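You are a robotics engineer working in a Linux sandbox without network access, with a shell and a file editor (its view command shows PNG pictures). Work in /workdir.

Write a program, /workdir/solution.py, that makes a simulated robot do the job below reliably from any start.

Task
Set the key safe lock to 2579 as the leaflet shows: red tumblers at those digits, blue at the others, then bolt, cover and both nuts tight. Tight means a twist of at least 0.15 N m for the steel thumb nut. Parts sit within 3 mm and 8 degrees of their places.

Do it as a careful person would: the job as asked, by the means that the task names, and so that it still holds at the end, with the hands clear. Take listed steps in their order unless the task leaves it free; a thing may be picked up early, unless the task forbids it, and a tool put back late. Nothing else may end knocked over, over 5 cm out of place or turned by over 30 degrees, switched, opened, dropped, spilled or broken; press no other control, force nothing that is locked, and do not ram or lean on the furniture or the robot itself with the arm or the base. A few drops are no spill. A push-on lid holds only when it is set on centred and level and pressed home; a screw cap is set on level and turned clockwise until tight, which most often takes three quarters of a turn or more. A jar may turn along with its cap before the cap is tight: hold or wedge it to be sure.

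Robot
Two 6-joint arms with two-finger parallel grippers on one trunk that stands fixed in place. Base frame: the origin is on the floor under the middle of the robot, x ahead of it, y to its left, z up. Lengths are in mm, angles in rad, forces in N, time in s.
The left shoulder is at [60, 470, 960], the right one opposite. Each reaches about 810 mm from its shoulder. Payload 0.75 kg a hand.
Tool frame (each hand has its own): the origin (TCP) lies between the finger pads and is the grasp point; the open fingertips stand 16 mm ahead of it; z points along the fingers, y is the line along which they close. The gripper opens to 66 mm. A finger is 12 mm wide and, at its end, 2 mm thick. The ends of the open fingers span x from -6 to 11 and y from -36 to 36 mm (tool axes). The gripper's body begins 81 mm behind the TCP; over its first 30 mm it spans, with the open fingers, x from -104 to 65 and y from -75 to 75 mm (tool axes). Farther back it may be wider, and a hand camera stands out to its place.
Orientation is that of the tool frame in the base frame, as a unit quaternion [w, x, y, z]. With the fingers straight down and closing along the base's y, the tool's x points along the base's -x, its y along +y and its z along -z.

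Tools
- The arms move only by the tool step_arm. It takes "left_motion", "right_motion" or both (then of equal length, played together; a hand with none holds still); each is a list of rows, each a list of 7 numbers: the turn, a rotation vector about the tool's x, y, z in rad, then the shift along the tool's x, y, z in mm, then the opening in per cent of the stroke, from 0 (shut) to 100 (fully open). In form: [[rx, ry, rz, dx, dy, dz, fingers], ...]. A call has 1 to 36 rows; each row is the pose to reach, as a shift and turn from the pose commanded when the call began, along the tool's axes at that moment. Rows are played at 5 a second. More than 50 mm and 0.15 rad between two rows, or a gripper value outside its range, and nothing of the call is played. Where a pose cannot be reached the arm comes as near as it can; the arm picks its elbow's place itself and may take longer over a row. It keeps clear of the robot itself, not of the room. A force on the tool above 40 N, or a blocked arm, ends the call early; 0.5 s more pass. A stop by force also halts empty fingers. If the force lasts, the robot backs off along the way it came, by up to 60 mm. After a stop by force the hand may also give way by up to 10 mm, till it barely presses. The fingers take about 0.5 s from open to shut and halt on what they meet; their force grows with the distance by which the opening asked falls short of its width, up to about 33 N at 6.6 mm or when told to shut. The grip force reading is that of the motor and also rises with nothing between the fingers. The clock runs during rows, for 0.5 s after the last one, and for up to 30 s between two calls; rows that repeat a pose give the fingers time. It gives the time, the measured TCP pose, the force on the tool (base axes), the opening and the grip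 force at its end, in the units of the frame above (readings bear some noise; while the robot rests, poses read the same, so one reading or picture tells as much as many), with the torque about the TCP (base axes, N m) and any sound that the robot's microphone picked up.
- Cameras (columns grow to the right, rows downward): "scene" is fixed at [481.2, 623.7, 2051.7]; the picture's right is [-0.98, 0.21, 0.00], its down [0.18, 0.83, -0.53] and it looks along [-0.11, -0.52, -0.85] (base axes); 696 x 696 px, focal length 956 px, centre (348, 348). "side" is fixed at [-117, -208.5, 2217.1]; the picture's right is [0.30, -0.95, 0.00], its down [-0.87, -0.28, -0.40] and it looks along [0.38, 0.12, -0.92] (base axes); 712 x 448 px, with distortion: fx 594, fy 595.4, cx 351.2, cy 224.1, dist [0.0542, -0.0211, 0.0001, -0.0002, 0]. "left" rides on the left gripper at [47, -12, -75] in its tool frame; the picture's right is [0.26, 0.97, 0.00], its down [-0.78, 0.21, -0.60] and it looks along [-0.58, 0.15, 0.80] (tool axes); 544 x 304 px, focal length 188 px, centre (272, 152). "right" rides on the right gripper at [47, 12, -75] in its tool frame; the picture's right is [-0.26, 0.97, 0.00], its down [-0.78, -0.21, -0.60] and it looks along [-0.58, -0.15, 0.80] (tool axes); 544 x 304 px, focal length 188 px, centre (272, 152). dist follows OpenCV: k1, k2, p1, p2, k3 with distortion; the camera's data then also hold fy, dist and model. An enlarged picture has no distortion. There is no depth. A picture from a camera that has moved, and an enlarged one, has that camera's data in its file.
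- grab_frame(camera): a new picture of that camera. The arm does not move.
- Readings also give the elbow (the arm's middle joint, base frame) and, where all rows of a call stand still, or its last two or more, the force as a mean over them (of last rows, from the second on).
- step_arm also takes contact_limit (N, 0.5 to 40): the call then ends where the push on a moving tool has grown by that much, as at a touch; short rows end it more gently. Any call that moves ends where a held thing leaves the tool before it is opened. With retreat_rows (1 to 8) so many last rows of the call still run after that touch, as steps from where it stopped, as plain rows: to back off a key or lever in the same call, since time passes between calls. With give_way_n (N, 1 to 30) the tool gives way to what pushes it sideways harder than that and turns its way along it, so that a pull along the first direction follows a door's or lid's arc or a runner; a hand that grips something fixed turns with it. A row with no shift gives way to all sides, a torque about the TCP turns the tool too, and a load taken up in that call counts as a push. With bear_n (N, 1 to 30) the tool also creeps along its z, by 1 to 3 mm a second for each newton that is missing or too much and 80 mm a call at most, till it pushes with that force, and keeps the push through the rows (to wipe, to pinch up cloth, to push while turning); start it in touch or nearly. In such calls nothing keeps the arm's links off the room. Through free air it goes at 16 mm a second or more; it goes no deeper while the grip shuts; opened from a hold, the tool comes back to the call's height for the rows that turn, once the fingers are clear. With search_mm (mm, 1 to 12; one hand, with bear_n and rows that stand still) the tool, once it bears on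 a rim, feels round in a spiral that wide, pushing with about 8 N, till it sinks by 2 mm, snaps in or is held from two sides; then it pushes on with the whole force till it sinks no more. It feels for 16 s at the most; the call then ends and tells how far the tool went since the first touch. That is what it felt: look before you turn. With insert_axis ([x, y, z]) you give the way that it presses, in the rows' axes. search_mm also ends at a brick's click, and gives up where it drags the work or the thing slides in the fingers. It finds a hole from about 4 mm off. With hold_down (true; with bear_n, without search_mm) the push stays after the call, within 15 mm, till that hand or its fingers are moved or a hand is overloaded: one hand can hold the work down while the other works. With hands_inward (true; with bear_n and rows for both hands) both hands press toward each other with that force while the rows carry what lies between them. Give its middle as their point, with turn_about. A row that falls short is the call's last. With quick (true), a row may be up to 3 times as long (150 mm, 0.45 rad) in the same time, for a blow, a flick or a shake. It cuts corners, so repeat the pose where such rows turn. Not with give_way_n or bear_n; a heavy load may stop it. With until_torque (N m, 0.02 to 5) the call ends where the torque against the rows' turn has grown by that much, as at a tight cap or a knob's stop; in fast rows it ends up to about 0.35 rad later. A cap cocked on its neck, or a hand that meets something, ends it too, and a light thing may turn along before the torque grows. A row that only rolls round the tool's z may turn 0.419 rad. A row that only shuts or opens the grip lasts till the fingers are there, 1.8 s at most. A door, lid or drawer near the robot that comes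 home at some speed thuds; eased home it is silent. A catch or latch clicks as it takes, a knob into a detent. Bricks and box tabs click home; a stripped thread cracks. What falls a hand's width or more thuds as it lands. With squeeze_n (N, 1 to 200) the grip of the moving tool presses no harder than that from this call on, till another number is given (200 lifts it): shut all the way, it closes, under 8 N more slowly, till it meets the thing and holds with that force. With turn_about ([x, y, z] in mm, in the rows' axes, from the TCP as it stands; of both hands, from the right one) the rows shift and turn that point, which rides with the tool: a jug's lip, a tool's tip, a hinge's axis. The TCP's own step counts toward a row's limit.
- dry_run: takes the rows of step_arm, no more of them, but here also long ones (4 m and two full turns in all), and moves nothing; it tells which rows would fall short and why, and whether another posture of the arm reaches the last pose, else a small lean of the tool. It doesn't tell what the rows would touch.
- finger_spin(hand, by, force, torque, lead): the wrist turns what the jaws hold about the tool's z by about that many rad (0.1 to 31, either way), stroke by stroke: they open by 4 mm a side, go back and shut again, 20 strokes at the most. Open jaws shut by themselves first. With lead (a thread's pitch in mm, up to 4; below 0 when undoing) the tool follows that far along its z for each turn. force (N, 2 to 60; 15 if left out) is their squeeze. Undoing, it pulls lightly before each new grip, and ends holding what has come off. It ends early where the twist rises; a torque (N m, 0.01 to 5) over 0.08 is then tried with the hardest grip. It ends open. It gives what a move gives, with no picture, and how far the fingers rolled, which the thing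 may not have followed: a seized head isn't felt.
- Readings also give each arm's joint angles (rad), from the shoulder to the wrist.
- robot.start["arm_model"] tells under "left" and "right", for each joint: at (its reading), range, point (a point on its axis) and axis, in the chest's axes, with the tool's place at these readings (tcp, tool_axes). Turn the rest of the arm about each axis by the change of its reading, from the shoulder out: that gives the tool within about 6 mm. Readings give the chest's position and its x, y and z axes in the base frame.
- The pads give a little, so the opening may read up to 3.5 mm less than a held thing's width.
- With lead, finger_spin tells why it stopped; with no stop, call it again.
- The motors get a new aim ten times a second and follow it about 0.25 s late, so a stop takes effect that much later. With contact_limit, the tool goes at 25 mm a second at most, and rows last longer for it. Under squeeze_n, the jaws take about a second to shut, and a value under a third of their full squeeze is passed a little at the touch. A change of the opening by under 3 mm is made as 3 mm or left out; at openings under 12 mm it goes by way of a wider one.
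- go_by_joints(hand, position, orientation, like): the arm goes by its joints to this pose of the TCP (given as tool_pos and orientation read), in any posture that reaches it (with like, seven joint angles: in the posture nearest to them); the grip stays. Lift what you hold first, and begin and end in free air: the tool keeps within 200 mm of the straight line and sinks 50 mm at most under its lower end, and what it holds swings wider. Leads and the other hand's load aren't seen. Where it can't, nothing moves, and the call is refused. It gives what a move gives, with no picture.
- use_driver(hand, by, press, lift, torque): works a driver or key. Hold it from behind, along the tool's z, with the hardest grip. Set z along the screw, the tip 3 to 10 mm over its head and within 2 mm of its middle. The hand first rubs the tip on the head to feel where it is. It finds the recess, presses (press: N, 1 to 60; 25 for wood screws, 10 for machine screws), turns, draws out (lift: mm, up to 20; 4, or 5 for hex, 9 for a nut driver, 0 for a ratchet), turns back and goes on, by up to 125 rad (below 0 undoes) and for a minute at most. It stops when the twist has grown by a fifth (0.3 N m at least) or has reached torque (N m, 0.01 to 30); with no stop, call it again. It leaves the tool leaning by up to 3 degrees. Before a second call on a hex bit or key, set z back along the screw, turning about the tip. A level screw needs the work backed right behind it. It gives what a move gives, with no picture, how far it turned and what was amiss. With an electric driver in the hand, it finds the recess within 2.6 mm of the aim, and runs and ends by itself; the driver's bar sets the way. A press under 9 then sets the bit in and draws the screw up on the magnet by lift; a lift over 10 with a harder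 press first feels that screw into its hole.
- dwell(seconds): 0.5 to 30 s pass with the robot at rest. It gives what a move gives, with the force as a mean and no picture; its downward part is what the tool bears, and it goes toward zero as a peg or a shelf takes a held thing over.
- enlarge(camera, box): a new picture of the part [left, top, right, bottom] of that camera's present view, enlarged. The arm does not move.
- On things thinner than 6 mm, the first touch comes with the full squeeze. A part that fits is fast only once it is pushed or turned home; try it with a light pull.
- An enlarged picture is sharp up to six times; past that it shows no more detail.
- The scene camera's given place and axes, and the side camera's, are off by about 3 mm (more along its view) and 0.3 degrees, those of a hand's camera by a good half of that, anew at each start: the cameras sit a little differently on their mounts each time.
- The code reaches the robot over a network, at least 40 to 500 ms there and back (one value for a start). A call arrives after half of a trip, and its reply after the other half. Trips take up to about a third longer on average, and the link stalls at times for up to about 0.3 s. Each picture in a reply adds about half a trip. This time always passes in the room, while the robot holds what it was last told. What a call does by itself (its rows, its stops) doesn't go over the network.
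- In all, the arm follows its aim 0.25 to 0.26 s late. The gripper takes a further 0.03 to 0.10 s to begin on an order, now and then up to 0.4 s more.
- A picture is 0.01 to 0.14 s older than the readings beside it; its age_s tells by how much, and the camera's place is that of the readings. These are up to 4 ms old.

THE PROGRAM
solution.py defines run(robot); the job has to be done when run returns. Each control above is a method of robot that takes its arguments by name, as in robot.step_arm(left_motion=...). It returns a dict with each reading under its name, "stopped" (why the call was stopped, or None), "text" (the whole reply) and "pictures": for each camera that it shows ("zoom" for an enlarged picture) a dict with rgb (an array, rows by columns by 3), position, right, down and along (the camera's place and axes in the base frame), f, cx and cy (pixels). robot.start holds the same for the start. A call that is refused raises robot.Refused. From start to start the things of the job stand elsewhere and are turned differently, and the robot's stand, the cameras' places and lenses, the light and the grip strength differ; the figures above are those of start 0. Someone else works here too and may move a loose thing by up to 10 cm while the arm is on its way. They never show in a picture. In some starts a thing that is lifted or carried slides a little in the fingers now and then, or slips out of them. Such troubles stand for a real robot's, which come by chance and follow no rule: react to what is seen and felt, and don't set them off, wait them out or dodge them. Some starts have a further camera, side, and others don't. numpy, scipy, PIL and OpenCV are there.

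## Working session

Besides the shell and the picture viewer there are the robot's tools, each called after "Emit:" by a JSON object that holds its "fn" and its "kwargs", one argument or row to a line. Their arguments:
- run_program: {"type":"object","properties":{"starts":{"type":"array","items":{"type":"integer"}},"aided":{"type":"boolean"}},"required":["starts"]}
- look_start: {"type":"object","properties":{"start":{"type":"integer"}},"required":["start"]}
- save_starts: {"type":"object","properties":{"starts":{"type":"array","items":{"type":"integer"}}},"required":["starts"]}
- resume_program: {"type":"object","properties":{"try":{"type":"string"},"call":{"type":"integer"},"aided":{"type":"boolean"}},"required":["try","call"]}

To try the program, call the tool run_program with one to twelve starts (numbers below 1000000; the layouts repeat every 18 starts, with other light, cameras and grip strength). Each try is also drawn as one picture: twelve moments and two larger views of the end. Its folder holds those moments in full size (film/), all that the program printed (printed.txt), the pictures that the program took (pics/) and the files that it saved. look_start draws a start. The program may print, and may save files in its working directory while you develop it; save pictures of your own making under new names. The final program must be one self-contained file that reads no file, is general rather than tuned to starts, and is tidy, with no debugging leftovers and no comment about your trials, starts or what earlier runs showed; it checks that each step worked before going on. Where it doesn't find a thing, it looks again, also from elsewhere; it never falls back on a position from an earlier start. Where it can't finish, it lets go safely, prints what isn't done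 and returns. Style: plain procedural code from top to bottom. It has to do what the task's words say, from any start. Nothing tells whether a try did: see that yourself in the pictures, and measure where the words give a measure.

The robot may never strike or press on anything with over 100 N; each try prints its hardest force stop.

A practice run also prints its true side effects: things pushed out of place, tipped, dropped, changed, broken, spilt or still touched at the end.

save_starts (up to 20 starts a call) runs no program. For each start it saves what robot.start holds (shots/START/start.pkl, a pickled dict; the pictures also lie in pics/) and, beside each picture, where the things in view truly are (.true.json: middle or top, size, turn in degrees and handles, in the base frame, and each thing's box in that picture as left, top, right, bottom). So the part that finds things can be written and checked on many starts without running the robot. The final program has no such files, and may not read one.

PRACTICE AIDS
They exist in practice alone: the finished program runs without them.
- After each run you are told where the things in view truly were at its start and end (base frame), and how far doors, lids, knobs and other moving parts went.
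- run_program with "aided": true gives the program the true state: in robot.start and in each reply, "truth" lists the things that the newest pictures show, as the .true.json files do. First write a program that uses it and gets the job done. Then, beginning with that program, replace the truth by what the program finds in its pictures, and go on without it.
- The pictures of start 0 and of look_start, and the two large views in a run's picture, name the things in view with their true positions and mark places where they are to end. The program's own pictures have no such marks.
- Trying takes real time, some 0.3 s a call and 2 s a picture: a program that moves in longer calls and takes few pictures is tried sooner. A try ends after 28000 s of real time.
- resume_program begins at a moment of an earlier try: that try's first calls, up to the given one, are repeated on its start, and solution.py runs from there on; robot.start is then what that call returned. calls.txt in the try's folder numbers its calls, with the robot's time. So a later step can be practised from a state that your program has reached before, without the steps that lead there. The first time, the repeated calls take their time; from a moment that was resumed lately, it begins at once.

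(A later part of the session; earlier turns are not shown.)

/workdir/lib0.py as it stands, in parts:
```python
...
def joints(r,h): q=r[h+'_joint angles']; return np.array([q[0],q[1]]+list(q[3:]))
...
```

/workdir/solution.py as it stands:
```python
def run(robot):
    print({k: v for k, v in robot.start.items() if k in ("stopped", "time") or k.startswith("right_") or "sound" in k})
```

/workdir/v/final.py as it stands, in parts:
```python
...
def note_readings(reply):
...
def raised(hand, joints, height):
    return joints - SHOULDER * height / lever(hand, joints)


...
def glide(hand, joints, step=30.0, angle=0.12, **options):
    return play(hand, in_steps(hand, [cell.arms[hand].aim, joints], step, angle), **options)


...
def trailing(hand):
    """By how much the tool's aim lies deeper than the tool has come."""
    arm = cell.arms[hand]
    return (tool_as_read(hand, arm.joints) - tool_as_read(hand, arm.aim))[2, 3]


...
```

Emit:
{"fn": "resume_program", "kwargs": {
  "try": "030_start85",
  "call": 959
}}

```text
start 85: the program ran to its end; ended at 1787 s after 0 calls; force stops 0; side effects: ks cover is still touched; ks nut0 is still touched; picture: runs/044_start85/film.png
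truly, at the start (base frame, mm): blue tumbler middle [487.0, 96.0, 925.0], turned -90.0 degrees; red tumbler middle [487.0, 198.0, 925.0], turned -90.0 degrees; blue tumbler middle [381.0, 61.0, 919.0], turned -132.0 degrees; blue tumbler middle [364.0, 219.0, 919.0], turned -150.0 degrees; red tumbler middle [388.0, 24.0, 919.0], turned 175.0 degrees; blue tumbler middle [516.0, 23.0, 919.0], turned -80.0 degrees; red tumbler middle [546.0, 83.0, 919.0], turned 39.0 degrees; blue tumbler middle [467.0, 24.0, 919.0], turned -82.0 degrees; red tumbler middle [389.0, 111.0, 919.0], turned 180.0 degrees; blue tumbler middle [518.0, 165.0, 919.0], turned -93.0 degrees; brass latch bolt middle [397.0, -442.0, 919.0], turned 2.0 degrees; black lock cover middle [478.0, -301.0, 920.0], turned 82.0 degrees; steel thumb nut middle [386.0, -194.0, 912.0], turned -8.0 degrees; steel thumb nut middle [401.0, -364.0, 912.0], turned -43.0 degrees; key safe door middle [473.0, -96.0, 934.0], turned -90.0 degrees; tumbler block middle [463.0, 130.0, 912.0], turned -90.0 degrees
truly, at the end (base frame, mm): brass latch bolt middle [472.0, -175.0, 933.0], turned 91.0 degrees; black lock cover middle [472.0, -84.0, 948.0], turned 91.0 degrees; steel thumb nut middle [471.0, -20.0, 964.0], turned 163.0 degrees; steel thumb nut middle [401.0, -364.0, 912.0], turned -43.0 degrees; key safe door middle [472.0, -95.0, 934.0], turned -89.0 degrees; tumbler block middle [463.0, 130.0, 912.0], turned -90.0 degrees; key safe leaflet middle [670.0, 40.0, 1038.0], turned -90.0 degrees; guide book drawer middle [502.0, -250.0, 787.0], slid to 0.0 (shut 0.0, open 275.0); door key middle [518.0, 349.0, 912.0], turned -70.0 degrees; key tray middle [518.0, 350.0, 927.0], turned -85.0 degrees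; first aid drawer middle [502.0, -250.0, 627.0], slid to 0.0 (shut 0.0, open 275.0); guest soap drawer middle [502.0, 350.0, 787.0], slid to 0.0 (shut 0.0, open 275.0)
truly, parts that move: guide book drawer slides from 0 (shut) to 275 (open) mm: 0 at the start, 0 to 0 on the way, 0 at the end; first aid drawer slides from 0 (shut) to 275 (open) mm: 0 at the start, 0 to 0 on the way, 0 at the end; guest soap drawer slides from 0 (shut) to 275 (open) mm: 0 at the start, 0 to 0 on the way, 0 at the end
{'stopped': None, 'time': 1786.7, 'right_tool_pos': [467.1, -21.2, 973.6], 'right_orientation': [0.105, -0.172, 0.975, 0.09], 'right_wrist_force': [-13.3, -14.4, -2.6], 'right_wrist_torque': [0.19, -0.29, 0.02], 'right_opening': 21.1, 'right_grasp_force': 32.7, 'right_joint angles': [0.829, 0.778, 0.0, 0.679, 0.016, 1.407, 0.478], 'right_elbow': [231.0, -283.0, 1132.2]}
```

Emit:
{"fn": "resume_program", "kwargs": {
  "try": "030_start85",
  "call": 960
}}

```text
start 85: the program ran to its end; ended at 1788 s after 0 calls; force stops 1, the hardest at 112 N; side effects: ks nut0 is still touched; picture: runs/045_start85/film.png
truly, at the start (base frame, mm): blue tumbler middle [487.0, 96.0, 925.0], turned -90.0 degrees; red tumbler middle [487.0, 198.0, 925.0], turned -90.0 degrees; blue tumbler middle [381.0, 61.0, 919.0], turned -132.0 degrees; blue tumbler middle [364.0, 219.0, 919.0], turned -150.0 degrees; red tumbler middle [388.0, 24.0, 919.0], turned 175.0 degrees; blue tumbler middle [516.0, 23.0, 919.0], turned -80.0 degrees; red tumbler middle [546.0, 83.0, 919.0], turned 39.0 degrees; blue tumbler middle [467.0, 24.0, 919.0], turned -82.0 degrees; red tumbler middle [389.0, 111.0, 919.0], turned 180.0 degrees; blue tumbler middle [518.0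, 165.0, 919.0], turned -93.0 degrees; brass latch bolt middle [397.0, -442.0, 919.0], turned 2.0 degrees; black lock cover middle [478.0, -301.0, 920.0], turned 82.0 degrees; steel thumb nut middle [386.0, -194.0, 912.0], turned -8.0 degrees; steel thumb nut middle [401.0, -364.0, 912.0], turned -43.0 degrees; key safe door middle [473.0, -96.0, 934.0], turned -90.0 degrees; tumbler block middle [463.0, 130.0, 912.0], turned -90.0 degrees
truly, at the end (base frame, mm): brass latch bolt middle [472.0, -175.0, 933.0], turned 90.0 degrees; black lock cover middle [472.0, -85.0, 948.0], turned 91.0 degrees; steel thumb nut middle [471.0, -21.0, 964.0], turned 163.0 degrees; steel thumb nut middle [401.0, -364.0, 912.0], turned -43.0 degrees; key safe door middle [472.0, -96.0, 934.0], turned -90.0 degrees; tumbler block middle [463.0, 130.0, 912.0], turned -90.0 degrees; key safe leaflet middle [670.0, 40.0, 1038.0], turned -90.0 degrees; guide book drawer middle [502.0, -250.0, 787.0], slid to 0.0 (shut 0.0, open 275.0); door key middle [518.0, 349.0, 912.0], turned -70.0 degrees; key tray middle [518.0, 350.0, 927.0], turned -85.0 degrees; first aid drawer middle [502.0, -250.0, 627.0], slid to 0.0 (shut 0.0, open 275.0); guest soap drawer middle [502.0, 350.0, 787.0], slid to 0.0 (shut 0.0, open 275.0)
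truly, parts that move: guide book drawer slides from 0 (shut) to 275 (open) mm: 0 at the start, 0 to 0 on the way, 0 at the end; first aid drawer slides from 0 (shut) to 275 (open) mm: 0 at the start, 0 to 0 on the way, 0 at the end; guest soap drawer slides from 0 (shut) to 275 (open) mm: 0 at the start, 0 to 0 on the way, 0 at the end
{'stopped': 'stopped in row 2 (right hand): the force on the tool passed its limit at 112 N (the readings are from after the stop); the commanded pose is now the measured one', 'time': 1787.8, 'right_tool_pos': [467.5, -22.0, 982.1], 'right_orientation': [0.111, -0.171, 0.975, 0.091], 'right_wrist_force': [3.1, 4.0, 8.6], 'right_wrist_torque': [-0.46, 0.21, -0.02], 'right_opening': 21.5, 'right_grasp_force': 32.7, 'right_joint angles': [0.829, 0.77, 0.0, 0.67, 0.01, 1.415, 0.48], 'right_elbow': [230.0, -285.0, 1134.2]}
```

```bash
cd /workdir && cat mk.sh exp/harness.py exp/peek45.py mkfinal.py; cat src/60_handle.py
```

```text
#!/bin/bash
# mk.sh files... ; STATE="runs/x/state_N.pkl ..." embeds checkpoints
cat src/*.py "$@" > solution.py
if [ -n "$STATE" ]; then python - >> solution.py <<P
import base64,re,os
S=[]
for f in "$STATE".split():
    n=int(re.search(r'state_(\d+)',f).group(1))
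    t=[float(l.split()[1]) for l in open(os.path.dirname(f)+'/calls.txt') if l.split()[0]==str(n)][0]
    S.append((n,base64.b64encode(open(f,'rb').read()),t))
print("STATE = %r"%S)
P
fi
python -c "import ast;ast.parse(open('solution.py').read())"; wc -l solution.py


# ======== practice harness
import pickle, time as _time, traceback
np.set_printoptions(precision=2, suppress=True, linewidth=170, legacy='1.25')
LOG = []
class Spy:
    def __init__(s, robot): s.robot, s.start, s.Refused, s.n, s.truth, s.t = robot, robot.start, robot.Refused, 0, {}, 0
    def __getattr__(s, name):
        def call(**k):
            if s.t > 5000: raise RuntimeError('practice time cap')
            try: r = getattr(s.robot, name)(**k)
            except s.Refused as e: trace('!! REFUSED', name, e); raise
            s.n += 1; s.t = r.get('time', s.t); s.last = r
            if r.get('pictures'): s.truth = r.get('truth') or []
            if r.get('stopped') or 'sound' in r['text']: trace('!!', name, r.get('stopped'), [l for l in r['text'].split('\n') if 'sound' in l])
            LOG.append(dict(what='call', n=s.n, name=name, args=k, reply={a: b for a, b in r.items() if a not in ('pictures', 'truth')}, aims={h: a.aim.copy() for h, a in cell.arms.items()}))
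            return r
        return call
_as_view = as_view
def as_view(camera, picture):
    v = _as_view(camera, picture); q = dict(picture); q['rgb'] = cv2.imencode('.png', picture['rgb'])[1]; a = cell.arms.get(camera)
    v.id = cell.robot.n
    LOG.append(dict(what='view', n=v.id, tag=traceback.extract_stack()[-3].name + '/' + traceback.extract_stack()[-4].name, cam=camera, pic=q, frame=v.frame, truth=cell.robot.truth, joints=a and a.joints.copy(), opening=a and a.opening, errors=a and a.errors.copy(),
                    things=[dict(vars(t)) for t in getattr(cell, 'things', [])], held=a and a.held and (a.held.kind, a.hold.copy())))
    return v
_locate = locate
def locate(views, kind, expected, about, doubt, *a, **k):
    r = _locate(views, kind, expected, about, doubt, *a, **k)
    LOG.append(dict(what='fit', n=views[0].id, kind=kind, expected=expected, about=about, doubt=doubt, frame=r.frame, share=r.share, length=r.length))
    return r
def save_state(name):
    d = {k: v for k, v in vars(cell).items() if k != 'robot'}
    d['cameras'] = {c: dict(p, rgb=np.zeros((*p['rgb'].shape[:2], 0))) for c, p in d['cameras'].items()}
    pickle.dump(d, open(name, 'wb'))
TRACE = open('trace.txt', 'w')
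def trace(*a): print('[%d %.0fs]' % (cell.robot.n, cell.robot.t), *[round(float(x), 2) if isinstance(x, (float, np.floating)) else x for x in a], file=TRACE, flush=True)
def checkpoint(name):
    save_state('state_%d.pkl' % cell.robot.n); trace('CHECKPOINT', name)
STATE = None
_set_up, _seats_in_order, _get_bearings = set_up, seats_in_order, get_bearings
def set_up(robot):
    if STATE is None: return _set_up(robot)
    import base64
    S = min(STATE, key=lambda s: abs(s[2] - robot.start.get('time', 0))); print('resumed', S[0], S[2], robot.start.get('time'))
    for k, v in pickle.loads(base64.b64decode(S[1])).items(): setattr(cell, k, v)
    cell.robot = robot; robot.n = S[0]; robot.last = robot.start
    for seat in cell.seats: vars(seat).setdefault('turns', 0.0); vars(seat).setdefault('twists', []); vars(seat).setdefault('friction', [])
def seats_in_order():
    if STATE is None: cell.seats = _seats_in_order()
    return cell.seats
def get_bearings(): return STATE is not None or _get_bearings()
_run = run
def run(robot):
    try: _run(Spy(robot))
    except Exception: print(traceback.format_exc())
    finally:
        pickle.dump(LOG, open('log.pkl', 'wb')); save_state('state.pkl'); print('calls', cell.robot.n, 'time', cell.robot.t)
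def tell():
    if not cell.robot.truth: return
    cell.robot.grab_frame(camera="scene"); T = cell.robot.truth
    cell.robot.grab_frame(camera="right"); T = T + cell.robot.truth
    trace("    truth", sorted({(t['name'][-4:], *t['centre'], t['yaw']) for t in T if t['name'] in ('steel thumb nut', 'key safe door') and t['centre'][2] > 925}))


def run(robot):
    np.set_printoptions(precision=2, suppress=True, linewidth=170)
    cell.robot = robot
    cell.arms = {hand: SimpleNamespace(errors=np.zeros(21), bias=np.zeros(6), grip=35) for hand in SIDE}
    last = robot.dwell(seconds=0.5)
    note_readings(last)
    hand = "right"; arm = cell.arms[hand]; arm.aim = arm.joints.copy()
    step = robot.step_arm
    class Spy:
        Refused = robot.Refused
        def step_arm(s, **k):
            r = step(**k)
            print(r['time'], r['right_tool_pos'], r['right_wrist_force'], r['right_wrist_torque'], r['right_opening'], r['right_grasp_force'], r['stopped'], [l for l in r['text'].split('\n') if 'sound' in l])
            return r
    cell.robot = Spy()
    def tell():
        T = robot.grab_frame(camera="right").get('truth') or []
        print('   ', [(t['name'][-5:], t['centre'], t['yaw']) for t in T if t['name'] in ('steel thumb nut', 'key safe door', 'black lock cover') and t['centre'][2] > 925])
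    tell()
    for k in range(3):
        set_fingers(hand, 0)
        goal = rolled(hand, raised(hand, arm.aim, -5), 2.8 - arm.aim[5])
        path = in_steps(hand, [arm.aim, goal], angle=0.14)
        for first in range(0, len(path), 20):
            ok = play(hand, path[first:first + 20], until_torque=0.1)
            if not ok: break
        tell()
        set_fingers(hand, 35)
        glide(hand, raised(hand, arm.aim, 5))
        glide(hand, rolled(hand, arm.aim, -2.8 - arm.aim[5]), angle=0.3)
        tell()
import glob,re,ast,sys
out=[]
for f in sorted(glob.glob('src/*.py')):
    for l in open(f):
        if re.match(r'\s*(trace|checkpoint)\(',l): continue
        out.append(l)
s=''.join(out)
t=ast.parse(s)
assert not re.search(r'\b(trace|tell|checkpoint|resume)\b',s)
open(sys.argv[1] if len(sys.argv)>1 else 'solution.py','w').write(s)
import builtins
defined={n.name for n in ast.walk(t) if isinstance(n,ast.FunctionDef)}|{n.id for n in ast.walk(t) if isinstance(n,ast.Name) and isinstance(n.ctx,ast.Store)}|{a.arg for n in ast.walk(t) if isinstance(n,ast.arguments) for a in n.args+n.kwonlyargs+[x for x in (n.vararg,n.kwarg) if x]}|{(a.asname or a.name) for n in ast.walk(t) if isinstance(n,(ast.Import,ast.ImportFrom)) for a in n.names}
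used={n.id for n in ast.walk(t) if isinstance(n,ast.Name) and isinstance(n.ctx,ast.Load)}
print('lines',s.count('\n'),'undefined',used-defined-set(dir(builtins)),'unused',defined-used,'long',[i+1 for i,l in enumerate(s.split('\n')) if len(l)>120])


# ---------------------------------------------------------------- looking closely

NOTCH = {"red": 4.5, "blue": -4.5}              # height of the notch on a tumbler that is the right way up


def nearest_alike(kind, frame, wanted):
    return max(alike_poses(kind, frame), key=lambda variant: (variant[:3, :3] * wanted[:3, :3]).sum())


def underside(kind, frame):
    """The point under a part's middle, level with its lowest corner."""
    return frame[:3, 3] - Z * (np.abs(frame[2, :3]) @ BOXES[kind][0][1])


def close_view(hand, kind, frame, margin):
    return take(hand, mapped(frame, CORNERS * (BOXES[kind][0][1] + margin)))


def notch_sign(view, kind, frame):
    """How much more clearly a tumbler shows its notch where it should than where it would if upside down."""
    eye = mapped(inverse(frame), view.frame[:3, 3])
    if abs(unit(eye)[1]) < 0.2:
        return 0.0
    clearness = []
    for height in (NOTCH[kind], -NOTCH[kind]):
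        points = np.array([[[x, 4 * np.sign(eye[1]), height + z] for x in np.arange(-4, 5)]
                           for z in np.arange(-3.5, 3.6, 0.25)])
        pixels, depth = project(view, mapped(frame, points))
        if in_sight(view, pixels, depth).mean() < 0.8:
            return 0.0
        profile = np.median(np.log(sample(view.rgb, pixels) + 15), axis=1)
        clearness.append(np.linalg.norm(profile[7:-7] - (profile[:-14] + profile[14:]) / 2, axis=1).max())
    return clearness[0] - clearness[1]


def find_in_view(view, part):
    """Find a loose part anew in a close view. Returns whether it is still about where it was."""
    hide_behind(view, obstacles(part))
    doubt, step = [2.5, 2.5, 1, 0.006, 0.006, 0.08], 3.0 if part.kind == "cover" else 1.5
    match = locate([view], part.kind, part.frame, pose(part.frame[:3, 3]), doubt, 1.0, 6)
    if match.share < 0.8:
        places = underside(part.kind, part.frame) + grid(*[np.arange(-9, 9.1, step)] * 2, 0)
        for guess in best_matches([view], part.kind, resting_poses([view], part.kind, places, step), 0.6 * step, 3):
            other = locate([view], part.kind, guess.frame, pose(guess.frame[:3, 3]), doubt, 1.0, 6)
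            match = other if other.share > match.share + 0.05 else match
    if part.kind == "nut":                      # its collar may be at the other end
        other_way = shifted(match.frame @ FLIP, 4.2 * match.frame[:3, 2] * [1, 1, 0])
        other = locate([view], "nut", other_way, pose(other_way[:3, 3]), doubt, 1.0, 6)
        lying = abs(match.frame[2, 2]) < 0.5 and abs(part.frame[2, 2]) < 0.5       # one view leaves that open
        match = other if (other.frame[:3, 2] @ part.frame[:3, 2] > 0 if lying
                          else other.length > match.length + 8) else match
    trace("look", part.kind, match.share, match.length, filled([view], part.kind, match.frame[None]), match.frame[:3, 3] - part.frame[:3, 3], match.frame[2, :3])
    if match.share < (0.5 if part.kind == "nut" else 0.6) or filled([view], part.kind, match.frame[None]) < 0.2:
        return False
    turned_over = part.kind in PEGS and match.frame[:3, 2] @ part.frame[:3, 2] < -0.3
    part.frame = match.frame @ FLIP if turned_over else match.frame
    if part.kind in NOTCH:
        part.notch += notch_sign(view, part.kind, part.frame)
        trace("notch", part.notch)
        if part.notch < (-0.12 if part.frame[2, 2] > 0.9 else 0):
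            part.frame, part.notch = part.frame @ FLIP, -part.notch
    return True


def read_notch(part):
    """Look at a lying tumbler from several sides until it is clear which end is its top."""
    hand = nearer_hand(part.frame[:3, 3])
    for view in tour(hand, mapped(part.frame, CORNERS * (TUMBLER + 12)), 170, 5):
        if find_in_view(view, part) and part.notch > 0.15:
            return


def holding(hand):
    arm = cell.arms[hand]
    return arm.held is not None and arm.opening > arm.width - 4.5


def measure_hold(hand):
    """Measure how the part sits in the fingers, for it may have slid. Returns whether it was made out."""
    arm = cell.arms[hand]
    tool, part = tool_now(hand), arm.held
    if not holding(hand):
        return False
    view = close_view(hand, part.kind, tool @ arm.hold, 6)
    hide_behind(view, obstacles(part))
    expected, pivot = tool @ arm.hold, tool @ pose(TIP)
    found = fit([view], EDGES[part.kind], expected, pivot, np.repeat([0.5, 0.012], 3), reaches=(0.6, 0.5, 0.4))
    for slide in (1.0, 4.0):
        if found.share < 0.88:
            other = locate([view], part.kind, expected, pivot, [slide, 0.3, slide, 0.015, 0.05 * slide, 0.015],
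                           0.3 + 0.3 * slide, 6)
            found = other if other.share > found.share + 0.05 else found
    trace("hold", found.share, found.length, found.change * [1, 1, 1, 1e3, 1e3, 1e3], arm.opening)
    if found.share > 0.55:
        arm.hold = inverse(tool) @ found.frame
    return found.share > 0.55


def door_as_seen(hand, place, reaches=(50, 110)):
    """The door's pose as the hand's camera sees it round a place on it, from where the arm stands now.
    Where the cover hides the door from a hand that brings a nut, the cover shows where the door is."""
    arm, place = cell.arms[hand], mapped(cell.door.frame, place * [1, 1, 0])
    load = [thing(arm.held.kind, tool_now(hand) @ arm.hold)] if arm.held else []
    marks = [cell.door] + [cover for cover in things_of("cover") if cover.seated and load]
    for reach, mark in product(reaches, marks):
        view = take(hand, place + CORNERS * [reach, reach, 0])
        hide_behind(view, obstacles(arm.held, cell.door, mark) + bodies_of([cell.door])[2:] + bodies_of(load), 1.5)
        found = locate([view], mark.kind, mark.frame, pose(place), [1.5, 1.5, 1.5, 0.008, 0.008, 0.008], 1.0)
        trace(mark.kind, found.share, found.length, found.change * [1, 1, 1, 1e3, 1e3, 1e3])
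        if found.share > 0.6 and found.length > 60:
            door = found.frame @ inverse(mark.frame) @ cell.door.frame
            note_door(door)
            return door
    return None


# ---------------------------------------------------------------- taking a part

def lift(hand, height=45):
    cell.arms[hand].shaken = False
    return glide(hand, raised(hand, cell.arms[hand].aim, height), 6)


def let_go(hand):
    arm = cell.arms[hand]
    ease(hand)
    arm.held.frame, arm.held = tool_now(hand) @ arm.hold, None
    set_fingers(hand, arm.width + FINGER_PLAY - 2)
    lift(hand)


def grasp_part(part, move):
    """Go down round the part, shut the fingers and lift it. Returns whether the fingers hold something."""
    hand, grasp = move.grasp.hand, move.grasp
    arm, tool = cell.arms[hand], nearest_alike(part.kind, part.frame, move.start) @ grasp.tool
    set_fingers(hand, grasp.width + FINGER_PLAY)
    settle(hand, tool, TIP, 20, 0.9)
    if on_target(hand, tool, TIP, 2) and lower(hand, TIP, mapped(tool, TIP)[2], 10) < 3:
        set_fingers(hand, 0)
        offset = change_between(tool, tool_now(hand))
        trace("shut", offset * [1, 1, 1, 1e3, 1e3, 1e3], arm.opening)
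        arm.held, arm.width, arm.hold = part, grasp.width, inverse(nudged(grasp.tool, offset * [1, 0, 1, 0, 1, 0]))
        if abs(arm.opening + 1 - grasp.width) > 2.5:
            let_go(hand)
            return False
    lift(hand)
    return arm.held is part


def pick(part, seat):
    """Look at the part and take it. Returns the move that it is taken for, if the fingers shut on it."""
    if part.kind in NOTCH and part.frame[2, 2] < 0.9 and part.notch < 0.15:
        read_notch(part)
    for _ in range(4):
        move = plan_move(part, seat)
        if not move:
            return None
        hand = move.grasp.hand
        trace("plan", part.kind, hand, move.grasp.width, move.cost, move.final, part.frame[:3, 3] - cell.door.frame[:3, 3], move.end[:3, 3] - cell.door.frame[:3, 3])
        if not travel(hand, raised(hand, joints_for(hand, move.start @ move.grasp.tool), 40)):
            return None
        set_fingers(hand, 50)
        if not find_in_view(close_view(hand, part.kind, part.frame, 12), part) and not part.failures:
            return None
        change = change_between(move.start, nearest_alike(part.kind, part.frame, move.start))
        if np.linalg.norm(change[:3]) < 5 and np.linalg.norm(change[3:]) < 0.2:
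            return move if grasp_part(part, move) else None
    return None


# ---------------------------------------------------------------- setting a part down

def posture_for(hand, frame):
    """The cost of bringing the held part to a pose, and the best of its alike poses for that."""
    arm = cell.arms[hand]
    grasp = SimpleNamespace(hand=hand, tool=inverse(arm.hold), width=arm.width, short=0)
    return best_posture(arm.held.kind, frame, grasp, obstacles(arm.held))


def carry(hand, frame, height):
    """Bring the held part to a height above a pose. Returns whether it arrived in the fingers."""
    arm = cell.arms[hand]
    goal = raised(hand, joints_for(hand, frame @ inverse(arm.hold)), height)
    return any(holding(hand) and travel(hand, goal) for _ in range(3)) and holding(hand)


def set_on_bench(hand, wanted=None):
    """Put the held part down in the wanted pose or, failing that, on any free spot of the bench."""
    arm = cell.arms[hand]
    part = arm.held
    cost, end = (np.inf, None) if wanted is None else posture_for(hand, wanted)
    if np.isinf(cost):
        cost, end = min((posture_for(hand, frame) for frame in [part.frame, *staging_poses(part)]),
                        key=lambda option: option[0])
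    if carry(hand, end, 25):
        measure_hold(hand)
        tool = end @ inverse(arm.hold)
        settle(hand, tool, mapped(inverse(tool), underside(part.kind, end)), 15, 1.5)
    if holding(hand):
        lower(hand, mapped(arm.hold @ inverse(end), underside(part.kind, end)), underside(part.kind, end)[2] - 3, 7)
    let_go(hand)
    part.frame = shifted(part.frame, Z * (underside(part.kind, end) - underside(part.kind, part.frame)))


def work_in(hand, foot, height):
    """Press the held part down lightly, shaking it where it sticks. Returns how much of the way is left."""
    arm = cell.arms[hand]
    for strength in (0.5, 0.7, 0.9):
        if lower(hand, foot, height, 9) < 2.5:
            break
        play(hand, [arm.aim + DITHER * strength * size for size in FADING])
    return height_of(hand, foot) - height


def line_up(hand, entry, depth):
    """Hold the part just above a pose on the door, steering by the hand's camera; the cover hides the door,
    so it goes by the door's last pose. Returns the part's lowest point in the tool frame and its goal height."""
    arm = cell.arms[hand]
    kind = arm.held.kind
    for look in range(6):
        if not measure_hold(hand):
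            return None
        door = cell.door.frame if kind == "cover" else door_as_seen(hand, entry[:3, 3])
        if door is None:
            return None
        tool, rim = door @ entry @ inverse(arm.hold), underside(kind, door @ entry)
        foot = mapped(inverse(tool), rim)
        tool = within_reach(hand, tool, foot)
        if clearance(shifted(tool, -depth * Z), *hand_points(arm.width + 5), obstacles(arm.held)) < -1:
            return None
        trace("error", landing_error(hand, arm.joints, tool, foot) * [1, 1, 1e3, 1e3, 1e3])
        if arm.shaken and on_target(hand, tool, foot, 0.7 + 0.1 * look):
            return foot, rim[2]
        settle(hand, tool, foot, 10, 0.6)
    return None


def insert(hand, seat, planned):
    """Bring the held part down into or onto its seat; where it sticks at the way in, try a little aside.
    Returns whether it went in. It stays in the fingers."""
    end = nearest_alike(seat.kind, cell.door.frame @ seat.frame, planned)
    if not carry(hand, shifted(end, seat.depth * Z), 20):
        return False
    entry = shifted(inverse(cell.door.frame) @ end, seat.depth * Z)
    for aside in ((0, 0), (0, 0), (1, 1), (-1, -1), (1, -1), (-1, 1)):
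        lined_up = line_up(hand, shifted(entry, [*aside, 0]), seat.depth)
        if not lined_up:
            break
        foot, rim = lined_up
        left = work_in(hand, foot, rim - seat.push)
        trace("entered", seat.push - left)
        if left < min(7, seat.push / 2):
            return holding(hand)
        lift(hand, 50 + seat.push - left)
    return False
```

```bash
cd /workdir && cat > exp/spike.py <<'E'


def trace(*a): pass
def run(robot):
    np.set_printoptions(precision=3, suppress=True, linewidth=170)
    cell.robot = robot
    cell.arms = {hand: SimpleNamespace(errors=np.zeros(21), bias=np.zeros(6), grip=0 if hand == "right" else STROKE) for hand in SIDE}
    note_readings(robot.start)
    hand = "right"; arm = cell.arms[hand]; arm.aim = arm.joints.copy()
    step = robot.step_arm
    class Spy:
        Refused = robot.Refused
        last = robot.start
        def step_arm(s, **k):
            r = step(**k); s.last = r
            print(r['time'], np.array(k['right_motion'][-1]), len(k['right_motion']), r['right_tool_pos'], r['right_wrist_force'], r['right_wrist_torque'], r['right_opening'], r['right_joint angles'], r['stopped'], [l for l in r['text'].split('\n') if 'sound' in l])
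            return r
    cell.robot = Spy()
    for k in range(3):
        for j in range(3):
            if not glide(hand, raised(hand, arm.aim, -3.6), 3): break
        glide(hand, raised(hand, arm.aim, trailing(hand)), 3)
E
./mk.sh exp/spike.py
```

```text
1854 solution.py
```

Emit:
{"fn": "resume_program", "kwargs": {
  "try": "030_start85",
  "call": 958
}}

```text
start 85: the program ran to its end; ended at 1800 s after 12 calls; force stops 0; side effects: ks cover is still touched; ks nut0 is still touched; picture: runs/046_start85/film.png
truly, at the start (base frame, mm): blue tumbler middle [487.0, 96.0, 925.0], turned -90.0 degrees; red tumbler middle [487.0, 198.0, 925.0], turned -90.0 degrees; blue tumbler middle [381.0, 61.0, 919.0], turned -132.0 degrees; blue tumbler middle [364.0, 219.0, 919.0], turned -150.0 degrees; red tumbler middle [388.0, 24.0, 919.0], turned 175.0 degrees; blue tumbler middle [516.0, 23.0, 919.0], turned -80.0 degrees; red tumbler middle [546.0, 83.0, 919.0], turned 39.0 degrees; blue tumbler middle [467.0, 24.0, 919.0], turned -82.0 degrees; red tumbler middle [389.0, 111.0, 919.0], turned 180.0 degrees; blue tumbler middle [518.0, 165.0, 919.0], turned -93.0 degrees; brass latch bolt middle [397.0, -442.0, 919.0], turned 2.0 degrees; black lock cover middle [478.0, -301.0, 920.0], turned 82.0 degrees; steel thumb nut middle [386.0, -194.0, 912.0], turned -8.0 degrees; steel thumb nut middle [401.0, -364.0, 912.0], turned -43.0 degrees; key safe door middle [473.0, -96.0, 934.0], turned -90.0 degrees; tumbler block middle [463.0, 130.0, 912.0], turned -90.0 degrees
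truly, at the end (base frame, mm): brass latch bolt middle [472.0, -175.0, 933.0], turned 91.0 degrees; black lock cover middle [472.0, -84.0, 948.0], turned 91.0 degrees; steel thumb nut middle [471.0, -20.0, 964.0], turned 163.0 degrees; steel thumb nut middle [401.0, -364.0, 912.0], turned -43.0 degrees; key safe door middle [472.0, -95.0, 934.0], turned -89.0 degrees; tumbler block middle [463.0, 130.0, 912.0], turned -90.0 degrees; key safe leaflet middle [670.0, 40.0, 1038.0], turned -90.0 degrees; guide book drawer middle [502.0, -250.0, 787.0], slid to 0.0 (shut 0.0, open 275.0); door key middle [518.0, 349.0, 912.0], turned -70.0 degrees; key tray middle [518.0, 350.0, 927.0], turned -85.0 degrees; first aid drawer middle [502.0, -250.0, 627.0], slid to 0.0 (shut 0.0, open 275.0); guest soap drawer middle [502.0, 350.0, 787.0], slid to 0.0 (shut 0.0, open 275.0)
truly, parts that move: guide book drawer slides from 0 (shut) to 275 (open) mm: 0 at the start, 0 to 0 on the way, 0 at the end; first aid drawer slides from 0 (shut) to 275 (open) mm: 0 at the start, 0 to 0 on the way, 0 at the end; guest soap drawer slides from 0 (shut) to 275 (open) mm: 0 at the start, 0 to 0 on the way, 0 at the end
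1786.8 [ 0.003  0.005  0.     0.781 -0.475  3.483  0.   ] 2 [467.1, -21.2, 973.6] [-13.9, -14.7, -3.9] [0.22, -0.33, 0.0] 21.1 [0.829, 0.778, 0.0, 0.681, 0.016, 1.405, 0.478] None []
1787.9 [ 0.003  0.005  0.     0.781 -0.475  3.482  0.   ] 2 [467.3, -21.0, 973.4] [6.6, 6.4, 8.0] [-0.3, 0.21, 0.01] 21.1 [0.829, 0.78, 0.0, 0.675, 0.016, 1.408, 0.478] None []
1788.9 [ 0.003  0.005  0.     0.781 -0.475  3.482  0.   ] 2 [467.3, -20.9, 973.4] [0.7, -0.6, 6.6] [-0.14, 0.26, 0.0] 21.1 [0.829, 0.78, 0.0, 0.677, 0.014, 1.408, 0.478] None []
1790.5 [ -0.008  -0.016  -0.     -2.213   1.354 -10.381   0.   ] 4 [467.3, -21.0, 973.5] [6.3, 6.9, 4.4] [-0.3, 0.03, -0.02] 21.1 [0.829, 0.784, 0.0, 0.67, 0.014, 1.414, 0.478] None []
1791.6 [ 0.003  0.005  0.     0.781 -0.475  3.483  0.   ] 2 [467.1, -21.1, 973.5] [-14.3, -15.9, -2.0] [0.09, -0.34, -0.04] 21.1 [0.829, 0.782, 0.0, 0.672, 0.016, 1.414, 0.476] None []
1792.7 [ 0.003  0.005  0.     0.781 -0.475  3.482  0.   ] 2 [467.4, -20.9, 973.4] [13.3, 14.3, 14.2] [-0.55, 0.32, 0.0] 21.1 [0.829, 0.785, 0.0, 0.665, 0.014, 1.415, 0.476] None []
1793.7 [ 0.003  0.005  0.     0.781 -0.475  3.482  0.   ] 2 [467.3, -20.9, 973.4] [-16.6, -17.1, 0.5] [0.22, -0.13, 0.0] 21.1 [0.831, 0.782, 0.0, 0.674, 0.014, 1.41, 0.476] None []
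1795.2 [ -0.008  -0.016  -0.     -2.233   1.366 -10.479   0.   ] 4 [467.3, -21.0, 973.4] [-0.6, 0.2, 1.0] [-0.07, -0.31, -0.06] 21.1 [0.831, 0.78, 0.0, 0.677, 0.014, 1.407, 0.475] None []
1796.3 [ 0.003  0.005  0.     0.781 -0.475  3.483  0.   ] 2 [467.2, -21.1, 973.5] [-14.8, -16.3, -1.3] [0.19, -0.32, 0.0] 21.1 [0.831, 0.78, 0.0, 0.677, 0.014, 1.408, 0.475] None []
1797.3 [ 0.003  0.005  0.     0.781 -0.475  3.482  0.   ] 2 [467.2, -21.0, 973.4] [-9.2, -8.3, -0.1] [-0.34, 0.2, -0.02] 21.1 [0.831, 0.78, 0.0, 0.677, 0.014, 1.408, 0.475] None []
1798.4 [ 0.003  0.005  0.     0.781 -0.475  3.482  0.   ] 2 [467.3, -20.9, 973.4] [-15.8, -17.4, 0.1] [0.1, -0.3, 0.0] 21.1 [0.829, 0.785, 0.0, 0.667, 0.014, 1.415, 0.475] None []
1799.9 [ -0.008  -0.016  -0.     -2.233   1.366 -10.479   0.   ] 4 [467.2, -21.0, 973.5] [-13.8, -16.1, -2.5] [0.08, -0.39, -0.06] 21.1 [0.829, 0.785, 0.0, 0.665, 0.016, 1.417, 0.473] None []
```

```bash
cd /workdir && grep -n "GRIP_POINT =\|^TIP\|TIP =\|^COVER\|COVER =\|^NUT\|NUT =\|STUD_HEIGHT =\|DOOR_TOP\b.*=" src/*.py | head -20; grep -v "settle\|friction" runs/029_start49/trace.txt | head -150 | cut -c1-150
```

```text
src/10_geometry.py:20:DOOR_TOP = BENCH + 28
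src/10_geometry.py:22:TIP = np.array([4.1, 0.0, 15.5])                # middle of the fingers' ends, tool frame
src/30_vision.py:51:STUD_HEIGHT = 31.0
src/30_vision.py:53:COVER_HOLES = [np.array([0, y, 9.0]) for y in (64.0, -64.0)]
src/30_vision.py:54:TUMBLER, BOLT, NUT = np.array([6, 4, 14.0]), np.array([15, 7, 14.0]), np.array([11, 11, 7.5])
src/30_vision.py:55:COVER, RIB, TRAY = np.array([29, 77, 9.0]), np.array([7, 25, 6.0]), np.array([60, 80, 22.0])
src/50_plan.py:7:GRIP_POINT = np.array([0, 0, TIP[2] - 4.5])     # on the roll axis, in the middle of the fingers' hold on a nut
src/65_screw.py:5:NUT_OPENING, PITCH = 35.0, 1.0
src/65_screw.py:6:COVER_TOP = DOOR_TOP + 2 * COVER[2]
[1054 0s] CHECKPOINT left nut
[1054 0s] plan nut right 22 11.49 True [ -59.64 -183.36  -20.76] [ 0.43 75.   25.5 ]
[1057 1973s] look nut 0.9 84.39 [0.91] [-0.75  1.03  0.74] [ 0. -0.  1.]
[1060 1980s] lower 23.1 1.5 [ 414.47 -277.45] [1.9, 1.6, 5.4]
[1061 1981s] lower 16.5 2.8 [ 413.79 -277.66] [-2.8, -0.4, 2.0]
[1062 1982s] lower 9.0 3.2 [ 413.1  -277.65] [-3.8, -1.5, 2.0]
[1063 1983s] lower 2.1 1.7 [ 411.59 -278.49] [-8.5, -4.3, -0.3]
[1064 1984s] lower 1.2 2.3 [ 411.44 -278.6 ] [-4.9, -2.2, 2.9]
[1065 1985s] lower 0.9 3.4 [ 411.54 -278.5 ] [-3.9, -1.2, 3.0]
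[1066 1986s] lower -1.7 2.5 [ 411.8  -278.46] [-5.9, -2.3, 1.7]
[1067 1987s] shut [-0.53 -0.6   1.75  4.94  0.68  0.51] 22.0
[1070 1992s] hold 0.85 74.41 [-0.01  0.07 -0.4   0.88 -5.62  0.03] 22.0
[1071 1992s] door 1.0 154.78 [ 0.43 -0.36 -0.34 -0.14 -0.15 -0.14]
[1071 1992s] error [ -0.03  -1.04 -10.3   14.46   1.91]
[1082 2022s] hold 0.9 75.68 [ 0.54  0.08  0.12  1.94 -2.44  0.26] 21.6
[1083 2022s] door 1.0 158.83 [-1.54  0.27 -0.42  0.54  0.14  8.49]
[1083 2022s] error [ 0.03  0.21 -1.34 12.93 -3.26]
[1083 2022s] lower 14.3 -3.5 [473.94 -25.39] None
[1084 2023s] lower 13.1 3.3 [474.9  -24.34] [-13.3, -13.7, -4.8]
[1085 2025s] lower 8.3 6.4 [474.36 -24.25] [5.6, 6.0, 9.6]
[1086 2026s] lower 8.2 11.2 [474.36 -24.25] [-12.1, -12.4, 2.8]
[1087 2028s] lower 2.9 5.9 [474.19 -25.32] [-22.2, -22.6, -7.3]
[1088 2029s] lower 2.7 7.5 [474.4  -25.17] [13.6, 14.4, 15.5]
[1089 2029s] lower 2.7 9.2 [474.24 -25.2 ] [-21.4, -21.2, -2.7]
[1090 2032s] lower 2.3 8.8 [474.41 -24.71] [-14.4, -14.6, -1.7]
[1091 2033s] lower 2.4 10.4 [474.61 -24.61] [15.1, 15.6, 17.3]
[1091 2033s] entered 4.55
[1091 2033s] lower 6.0 10.4 [476.34 -20.27] [15.1, 15.6, 17.3]
[1093 2034s] stroke 0.01 0.01 True 0.04 3.81 963.27 21.2
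[1093 2034s] lower 6.0 3.8 [475.98 -20.81] [-14.5, -16.8, -6.2]
[1094 2035s] lower 6.0 7.4 [476.12 -20.7 ] [6.5, 4.5, 8.9]
[1095 2036s] lower 5.9 10.9 [476.2  -20.58] [-13.8, -14.4, 1.8]
[1100 2040s] nut 0.86 94.22 [-1.07 -0.32 -0.12] 966.4 [0.44]
[1100 2040s] regrip [-0.83  0.08] -7.46 0.28
[1107 2061s] lower 16.6 -3.4 [473.43 -25.41] [-3.1, -3.5, -0.6]
[1108 2062s] lower 15.1 2.6 [473.81 -24.59] [5.2, 5.1, 5.4]
[1109 2064s] lower 10.7 5.9 [474.05 -25.42] [-2.2, -2.9, 3.0]
[1110 2065s] lower -0.1 1.2 [473.66 -24.78] [-19.4, -21.5, -7.2]
[1112 2066s] nut 0.9 110.22 [-0.27 -1.28 -0.61] 965.79 [0.42]
[1112 2066s] regrip [-0.02  1.47] 1.8 0.27
[1113 2067s] lower 6.0 -8.9 [471.85 -27.55] [-6.7, -6.9, -0.7]
[1114 2068s] lower 5.8 -6.4 [472.28 -27.04] [17.7, 19.6, 10.7]
[1115 2069s] lower 6.1 -1.3 [471.98 -27.34] [2.0, 0.6, 2.0]
[1116 2070s] lower 5.8 2.3 [472.12 -26.98] [-8.9, -10.8, 0.6]
[1117 2071s] lower 5.8 5.8 [471.67 -27.44] [-13.5, -14.2, -1.3]
[1118 2072s] lower 5.8 9.2 [472.29 -26.8 ] [5.1, 4.8, 10.4]
[1120 2074s] stroke 0.09 0.1 True 0.09 4.78 965.34 22.3
[1120 2074s] lower 6.0 0.8 [471.31 -25.72] [10.0, 9.9, 13.2]
[1121 2075s] lower 5.9 5.8 [471.35 -25.7 ] [13.0, 12.5, 16.3]
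[1122 2076s] lower 5.9 11.8 [471.38 -25.65] [2.2, 0.3, 11.1]
[1127 2080s] nut 0.91 111.33 [ 0.22 -0.19  0.93] 966.63 [0.36]
[1127 2080s] regrip [-0.34  1.19] -0.62 0.27
[1128 2082s] lower 6.0 -11.6 [473.57 -28.32] [-1.1, -2.0, -0.9]
[1129 2083s] lower 6.0 -8.0 [473.63 -28.26] [-4.0, -3.1, 0.8]
[1130 2084s] lower 6.0 -5.2 [473.57 -28.33] [-20.2, -22.2, -5.6]
[1131 2085s] lower 5.9 -1.5 [473.86 -27.99] [14.2, 15.6, 13.1]
[1132 2086s] lower 6.0 1.6 [473.56 -28.23] [-7.7, -9.3, 0.3]
[1133 2087s] lower 5.8 6.1 [473.68 -28.11] [-17.8, -19.7, -0.2]
[1134 2088s] lower 5.7 8.8 [473.88 -27.91] [10.4, 10.3, 15.5]
[1136 2093s] stroke 0.19 0.29 False 0.15 2.12 959.24 22.7
[1136 2093s] lower 6.0 2.1 [471.46 -24.97] [4.9, 4.6, 4.9]
[1137 2094s] lower 5.9 4.9 [471.67 -24.86] [11.9, 13.2, 13.2]
[1138 2095s] lower 5.0 7.5 [471.54 -24.75] [-14.8, -17.1, 0.1]
[1139 2096s] lower 3.8 10.1 [471.96 -24.21] [13.0, 12.3, 16.0]
[1144 2100s] nut 0.9 109.57 [-0.08  0.06 -1.26] 965.18 [0.39]
[1144 2100s] regrip [-0.32  2.82] -6.6 0.27
[1146 2106s] lower 18.4 1.1 [472.58 -27.04] [-17.7, -19.3, -8.3]
[1147 2107s] lower 14.3 5.0 [472.3  -27.32] [-0.2, -0.1, 4.5]
[1148 2108s] lower 6.5 5.2 [472.6  -27.33] [-16.2, -15.8, -5.0]
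[1149 2109s] lower 2.8 5.2 [472.73 -27.13] [-2.5, -2.7, 2.0]
[1150 2110s] lower 2.2 6.5 [473.34 -26.59] [-0.5, -0.7, 4.9]
[1151 2110s] lower -1.2 4.2 [473.3  -26.26] [-12.4, -12.8, -3.7]
[1153 2111s] nut 0.82 99.43 [-0.18 -0.24  0.43] 965.61 [0.4]
[1153 2111s] regrip [0.14 0.32] 7.66 0.27
[1153 2111s] lower 6.7 -6.1 [473.39 -26.36] None
[1154 2112s] lower 1.1 -5.2 [474.15 -25.59] [9.4, 10.2, 6.4]
[1155 2113s] lower 3.1 -2.2 [473.75 -26.08] [-9.5, -10.5, -3.2]
[1156 2114s] lower 0.9 -0.5 [473.94 -25.79] [7.4, 7.0, 6.1]
[1157 2115s] lower -2.2 -0.2 [473.6  -26.36] [-14.7, -16.7, -6.1]
[1159 2116s] nut 0.88 107.82 [-0.02 -0.11  0.33] 965.94 [0.4]
[1159 2116s] regrip [-0.25 -0.01] 3.63 0.27
[1159 2116s] lower 2.6 -6.6 [473.04 -26.73] None
[1160 2117s] lower 1.0 -6.8 [473.63 -25.8 ] [9.5, 10.7, 6.2]
[1161 2117s] lower -2.0 -4.8 [473.2  -26.13] [12.4, 12.0, 6.5]
[1163 2118s] nut 0.89 108.93 [-0.   -0.03 -0.01] 965.93 [0.39]
[1163 2118s] regrip [-0.29  0.22] 2.13 0.27
[1163 2118s] lower 1.1 -6.7 [473.01 -26.52] None
[1164 2119s] lower 3.6 -6.2 [473.46 -25.98] [-17.4, -17.4, -7.9]
[1165 2120s] lower 1.4 -4.2 [473.65 -25.69] [9.9, 9.9, 6.4]
[1166 2121s] lower 3.4 -2.2 [473.48 -26.1 ] [-9.4, -9.5, -2.6]
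[1167 2122s] lower 3.4 -0.5 [473.48 -26.  ] [-10.7, -12.6, -2.9]
[1168 2122s] lower -3.5 -0.7 [473.6  -26.07] [4.5, 5.7, 3.7]
[1170 2123s] nut 0.84 102.94 [ 0.04  0.18 -0.09] 965.85 [0.4]
[1170 2123s] regrip [-0.42 -0.28] 3.23 0.27
[1170 2123s] lower 2.2 -6.7 [472.92 -26.85] None
[1171 2124s] lower 2.5 -5.4 [472.92 -26.85] [-12.4, -14.0, -4.8]
[1172 2125s] lower 2.2 -5.5 [473.64 -26.33] [7.5, 8.6, 5.8]
[1173 2126s] lower 0.1 -2.4 [473.53 -26.34] [-7.1, -7.9, -1.9]
[1175 2126s] nut 0.86 104.85 [-0.01 -0.27  0.08] 965.92 [0.4]
[1175 2126s] regrip [-0.24  0.58] 0.84 0.27
[1176 2128s] lower 6.0 -9.6 [473.45 -29.35] [13.1, 14.3, 5.8]
[1177 2129s] lower 6.1 -11.0 [473.18 -29.31] [-13.9, -15.3, -4.2]
[1178 2130s] lower 6.0 -6.2 [473.38 -29.16] [6.6, 6.5, 7.3]
[1179 2131s] lower 6.0 -2.2 [473.3  -29.29] [-17.8, -22.0, -2.8]
[1180 2132s] lower 5.9 1.8 [473.62 -29.07] [14.6, 14.2, 14.9]
[1181 2133s] lower 5.8 8.8 [473.66 -29.03] [13.3, 13.8, 15.7]
[1183 2137s] stroke 0.2 0.48 False 0.14 3.09 962.68 23.0
[1183 2137s] lower 6.0 -0.3 [469.67 -25.34] [8.0, 7.8, 8.0]
[1184 2138s] lower 5.9 5.1 [469.81 -25.18] [15.1, 14.9, 15.7]
[1185 2139s] lower 5.9 10.1 [469.75 -25.17] [-5.9, -6.5, 5.1]
[1190 2143s] nut 0.87 106.62 [-0.4   0.    0.09] 965.82 [0.39]
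[1190 2143s] regrip [-0.72  1.31] 0.16 0.27
[1191 2145s] lower 6.0 -10.2 [472.87 -28.98] [5.3, 4.6, 0.9]
[1192 2146s] lower 5.9 -5.9 [472.82 -29.03] [-15.6, -18.2, -4.8]
[1193 2147s] lower 5.7 -2.3 [473.24 -28.81] [14.2, 15.8, 13.8]
[1194 2148s] lower 5.8 1.6 [473.14 -28.91] [7.1, 7.2, 9.2]
[1195 2148s] lower 5.7 1.5 [473.02 -28.88] [-20.2, -21.8, 0.2]
[1196 2150s] lower 5.6 8.5 [473.14 -28.81] [-11.3, -11.6, 0.3]
[1198 2155s] stroke 0.2 0.69 False 0.15 2.95 961.09 23.0
[1198 2155s] lower 6.0 0.5 [469.3  -25.45] [-12.8, -11.7, 0.3]
[1199 2156s] lower 5.8 6.4 [469.59 -25.16] [8.6, 10.2, 11.1]
[1200 2157s] lower 5.8 9.8 [469.56 -25.16] [12.7, 15.0, 17.7]
[1205 2161s] nut 0.9 109.57 [ 0.13  0.61 -0.6 ] 965.02 [0.38]
[1205 2161s] regrip [-1.02  1.12] -6.26 0.27
[1212 2181s] lower 19.0 0.4 [472.96 -26.77] [1.4, 1.4, 3.0]
[1213 2182s] lower 14.0 1.8 [471.92 -26.57] [-7.4, -7.4, -1.3]
[1214 2183s] lower 8.8 5.7 [473.12 -26.04] [-8.8, -9.3, -2.3]
[1215 2184s] lower 3.0 5.9 [472.6  -25.92] [-5.3, -7.2, 0.8]
[1216 2185s] lower 2.6 7.3 [472.8  -25.72] [3.1, 3.5, 6.6]
[1217 2186s] lower 0.6 6.8 [472.26 -25.85] [-0.2, -1.7, 3.4]
[1219 2186s] nut 0.88 107.73 [-0.45 -0.25  0.45] 965.47 [0.38]
[1219 2186s] regrip [-0.03 -0.1 ] 3.33 0.27
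[1219 2186s] lower 2.3 -7.1 [472.58 -26.57] None
[1220 2188s] lower 2.0 -6.0 [472.68 -26.47] [-9.4, -10.0, -6.3]
[1221 2188s] lower 3.8 -3.9 [472.8  -26.55] [-10.1, -9.7, -5.6]
[1222 2189s] lower 0.4 -2.9 [473.09 -26.26] [10.1, 12.7, 5.9]
[1224 2190s] nut 0.87 106.06 [ 0.03 -0.07 -0.06] 965.41 [0.38]
[1224 2190s] regrip [-0.48 -0.75] 3.98 0.27
[1224 2190s] lower 3.0 -7.8 [472.15 -27.3 ] None
[1225 2191s] lower 4.9 -4.2 [472.51 -26.85] [-13.5, -13.5, -6.5]
[1226 2192s] lower 3.2 -1.5 [473.43 -26.12] [8.7, 8.2, 5.7]
[1227 2193s] lower 1.8 -1.1 [473.1  -26.25] [0.2, 0.6, 1.5]
[1228 2194s] lower -0.5 -1.3 [472.78 -26.69] [7.7, 8.4, 6.1]
[1230 2194s] nut 0.82 100.14 [-0.16 -0.08 -0.08] 965.33 [0.38]
[1230 2194s] regrip [-0.02  0.35] 2.56 0.27
[1230 2194s] lower 1.6 -6.5 [472.46 -26.25] None
[1231 2195s] lower 1.7 -5.4 [472.78 -25.83] [10.6, 11.4, 5.1]
[1232 2196s] lower 1.6 -3.8 [472.78 -25.83] [-7.4, -6.7, -3.0]
[1233 2197s] lower 1.6 -2.3 [472.78 -25.83] [3.4, 4.4, 2.9]
[1234 2198s] lower 4.3 0.2 [472.51 -26.45] [-9.1, -9.7, -2.2]
```

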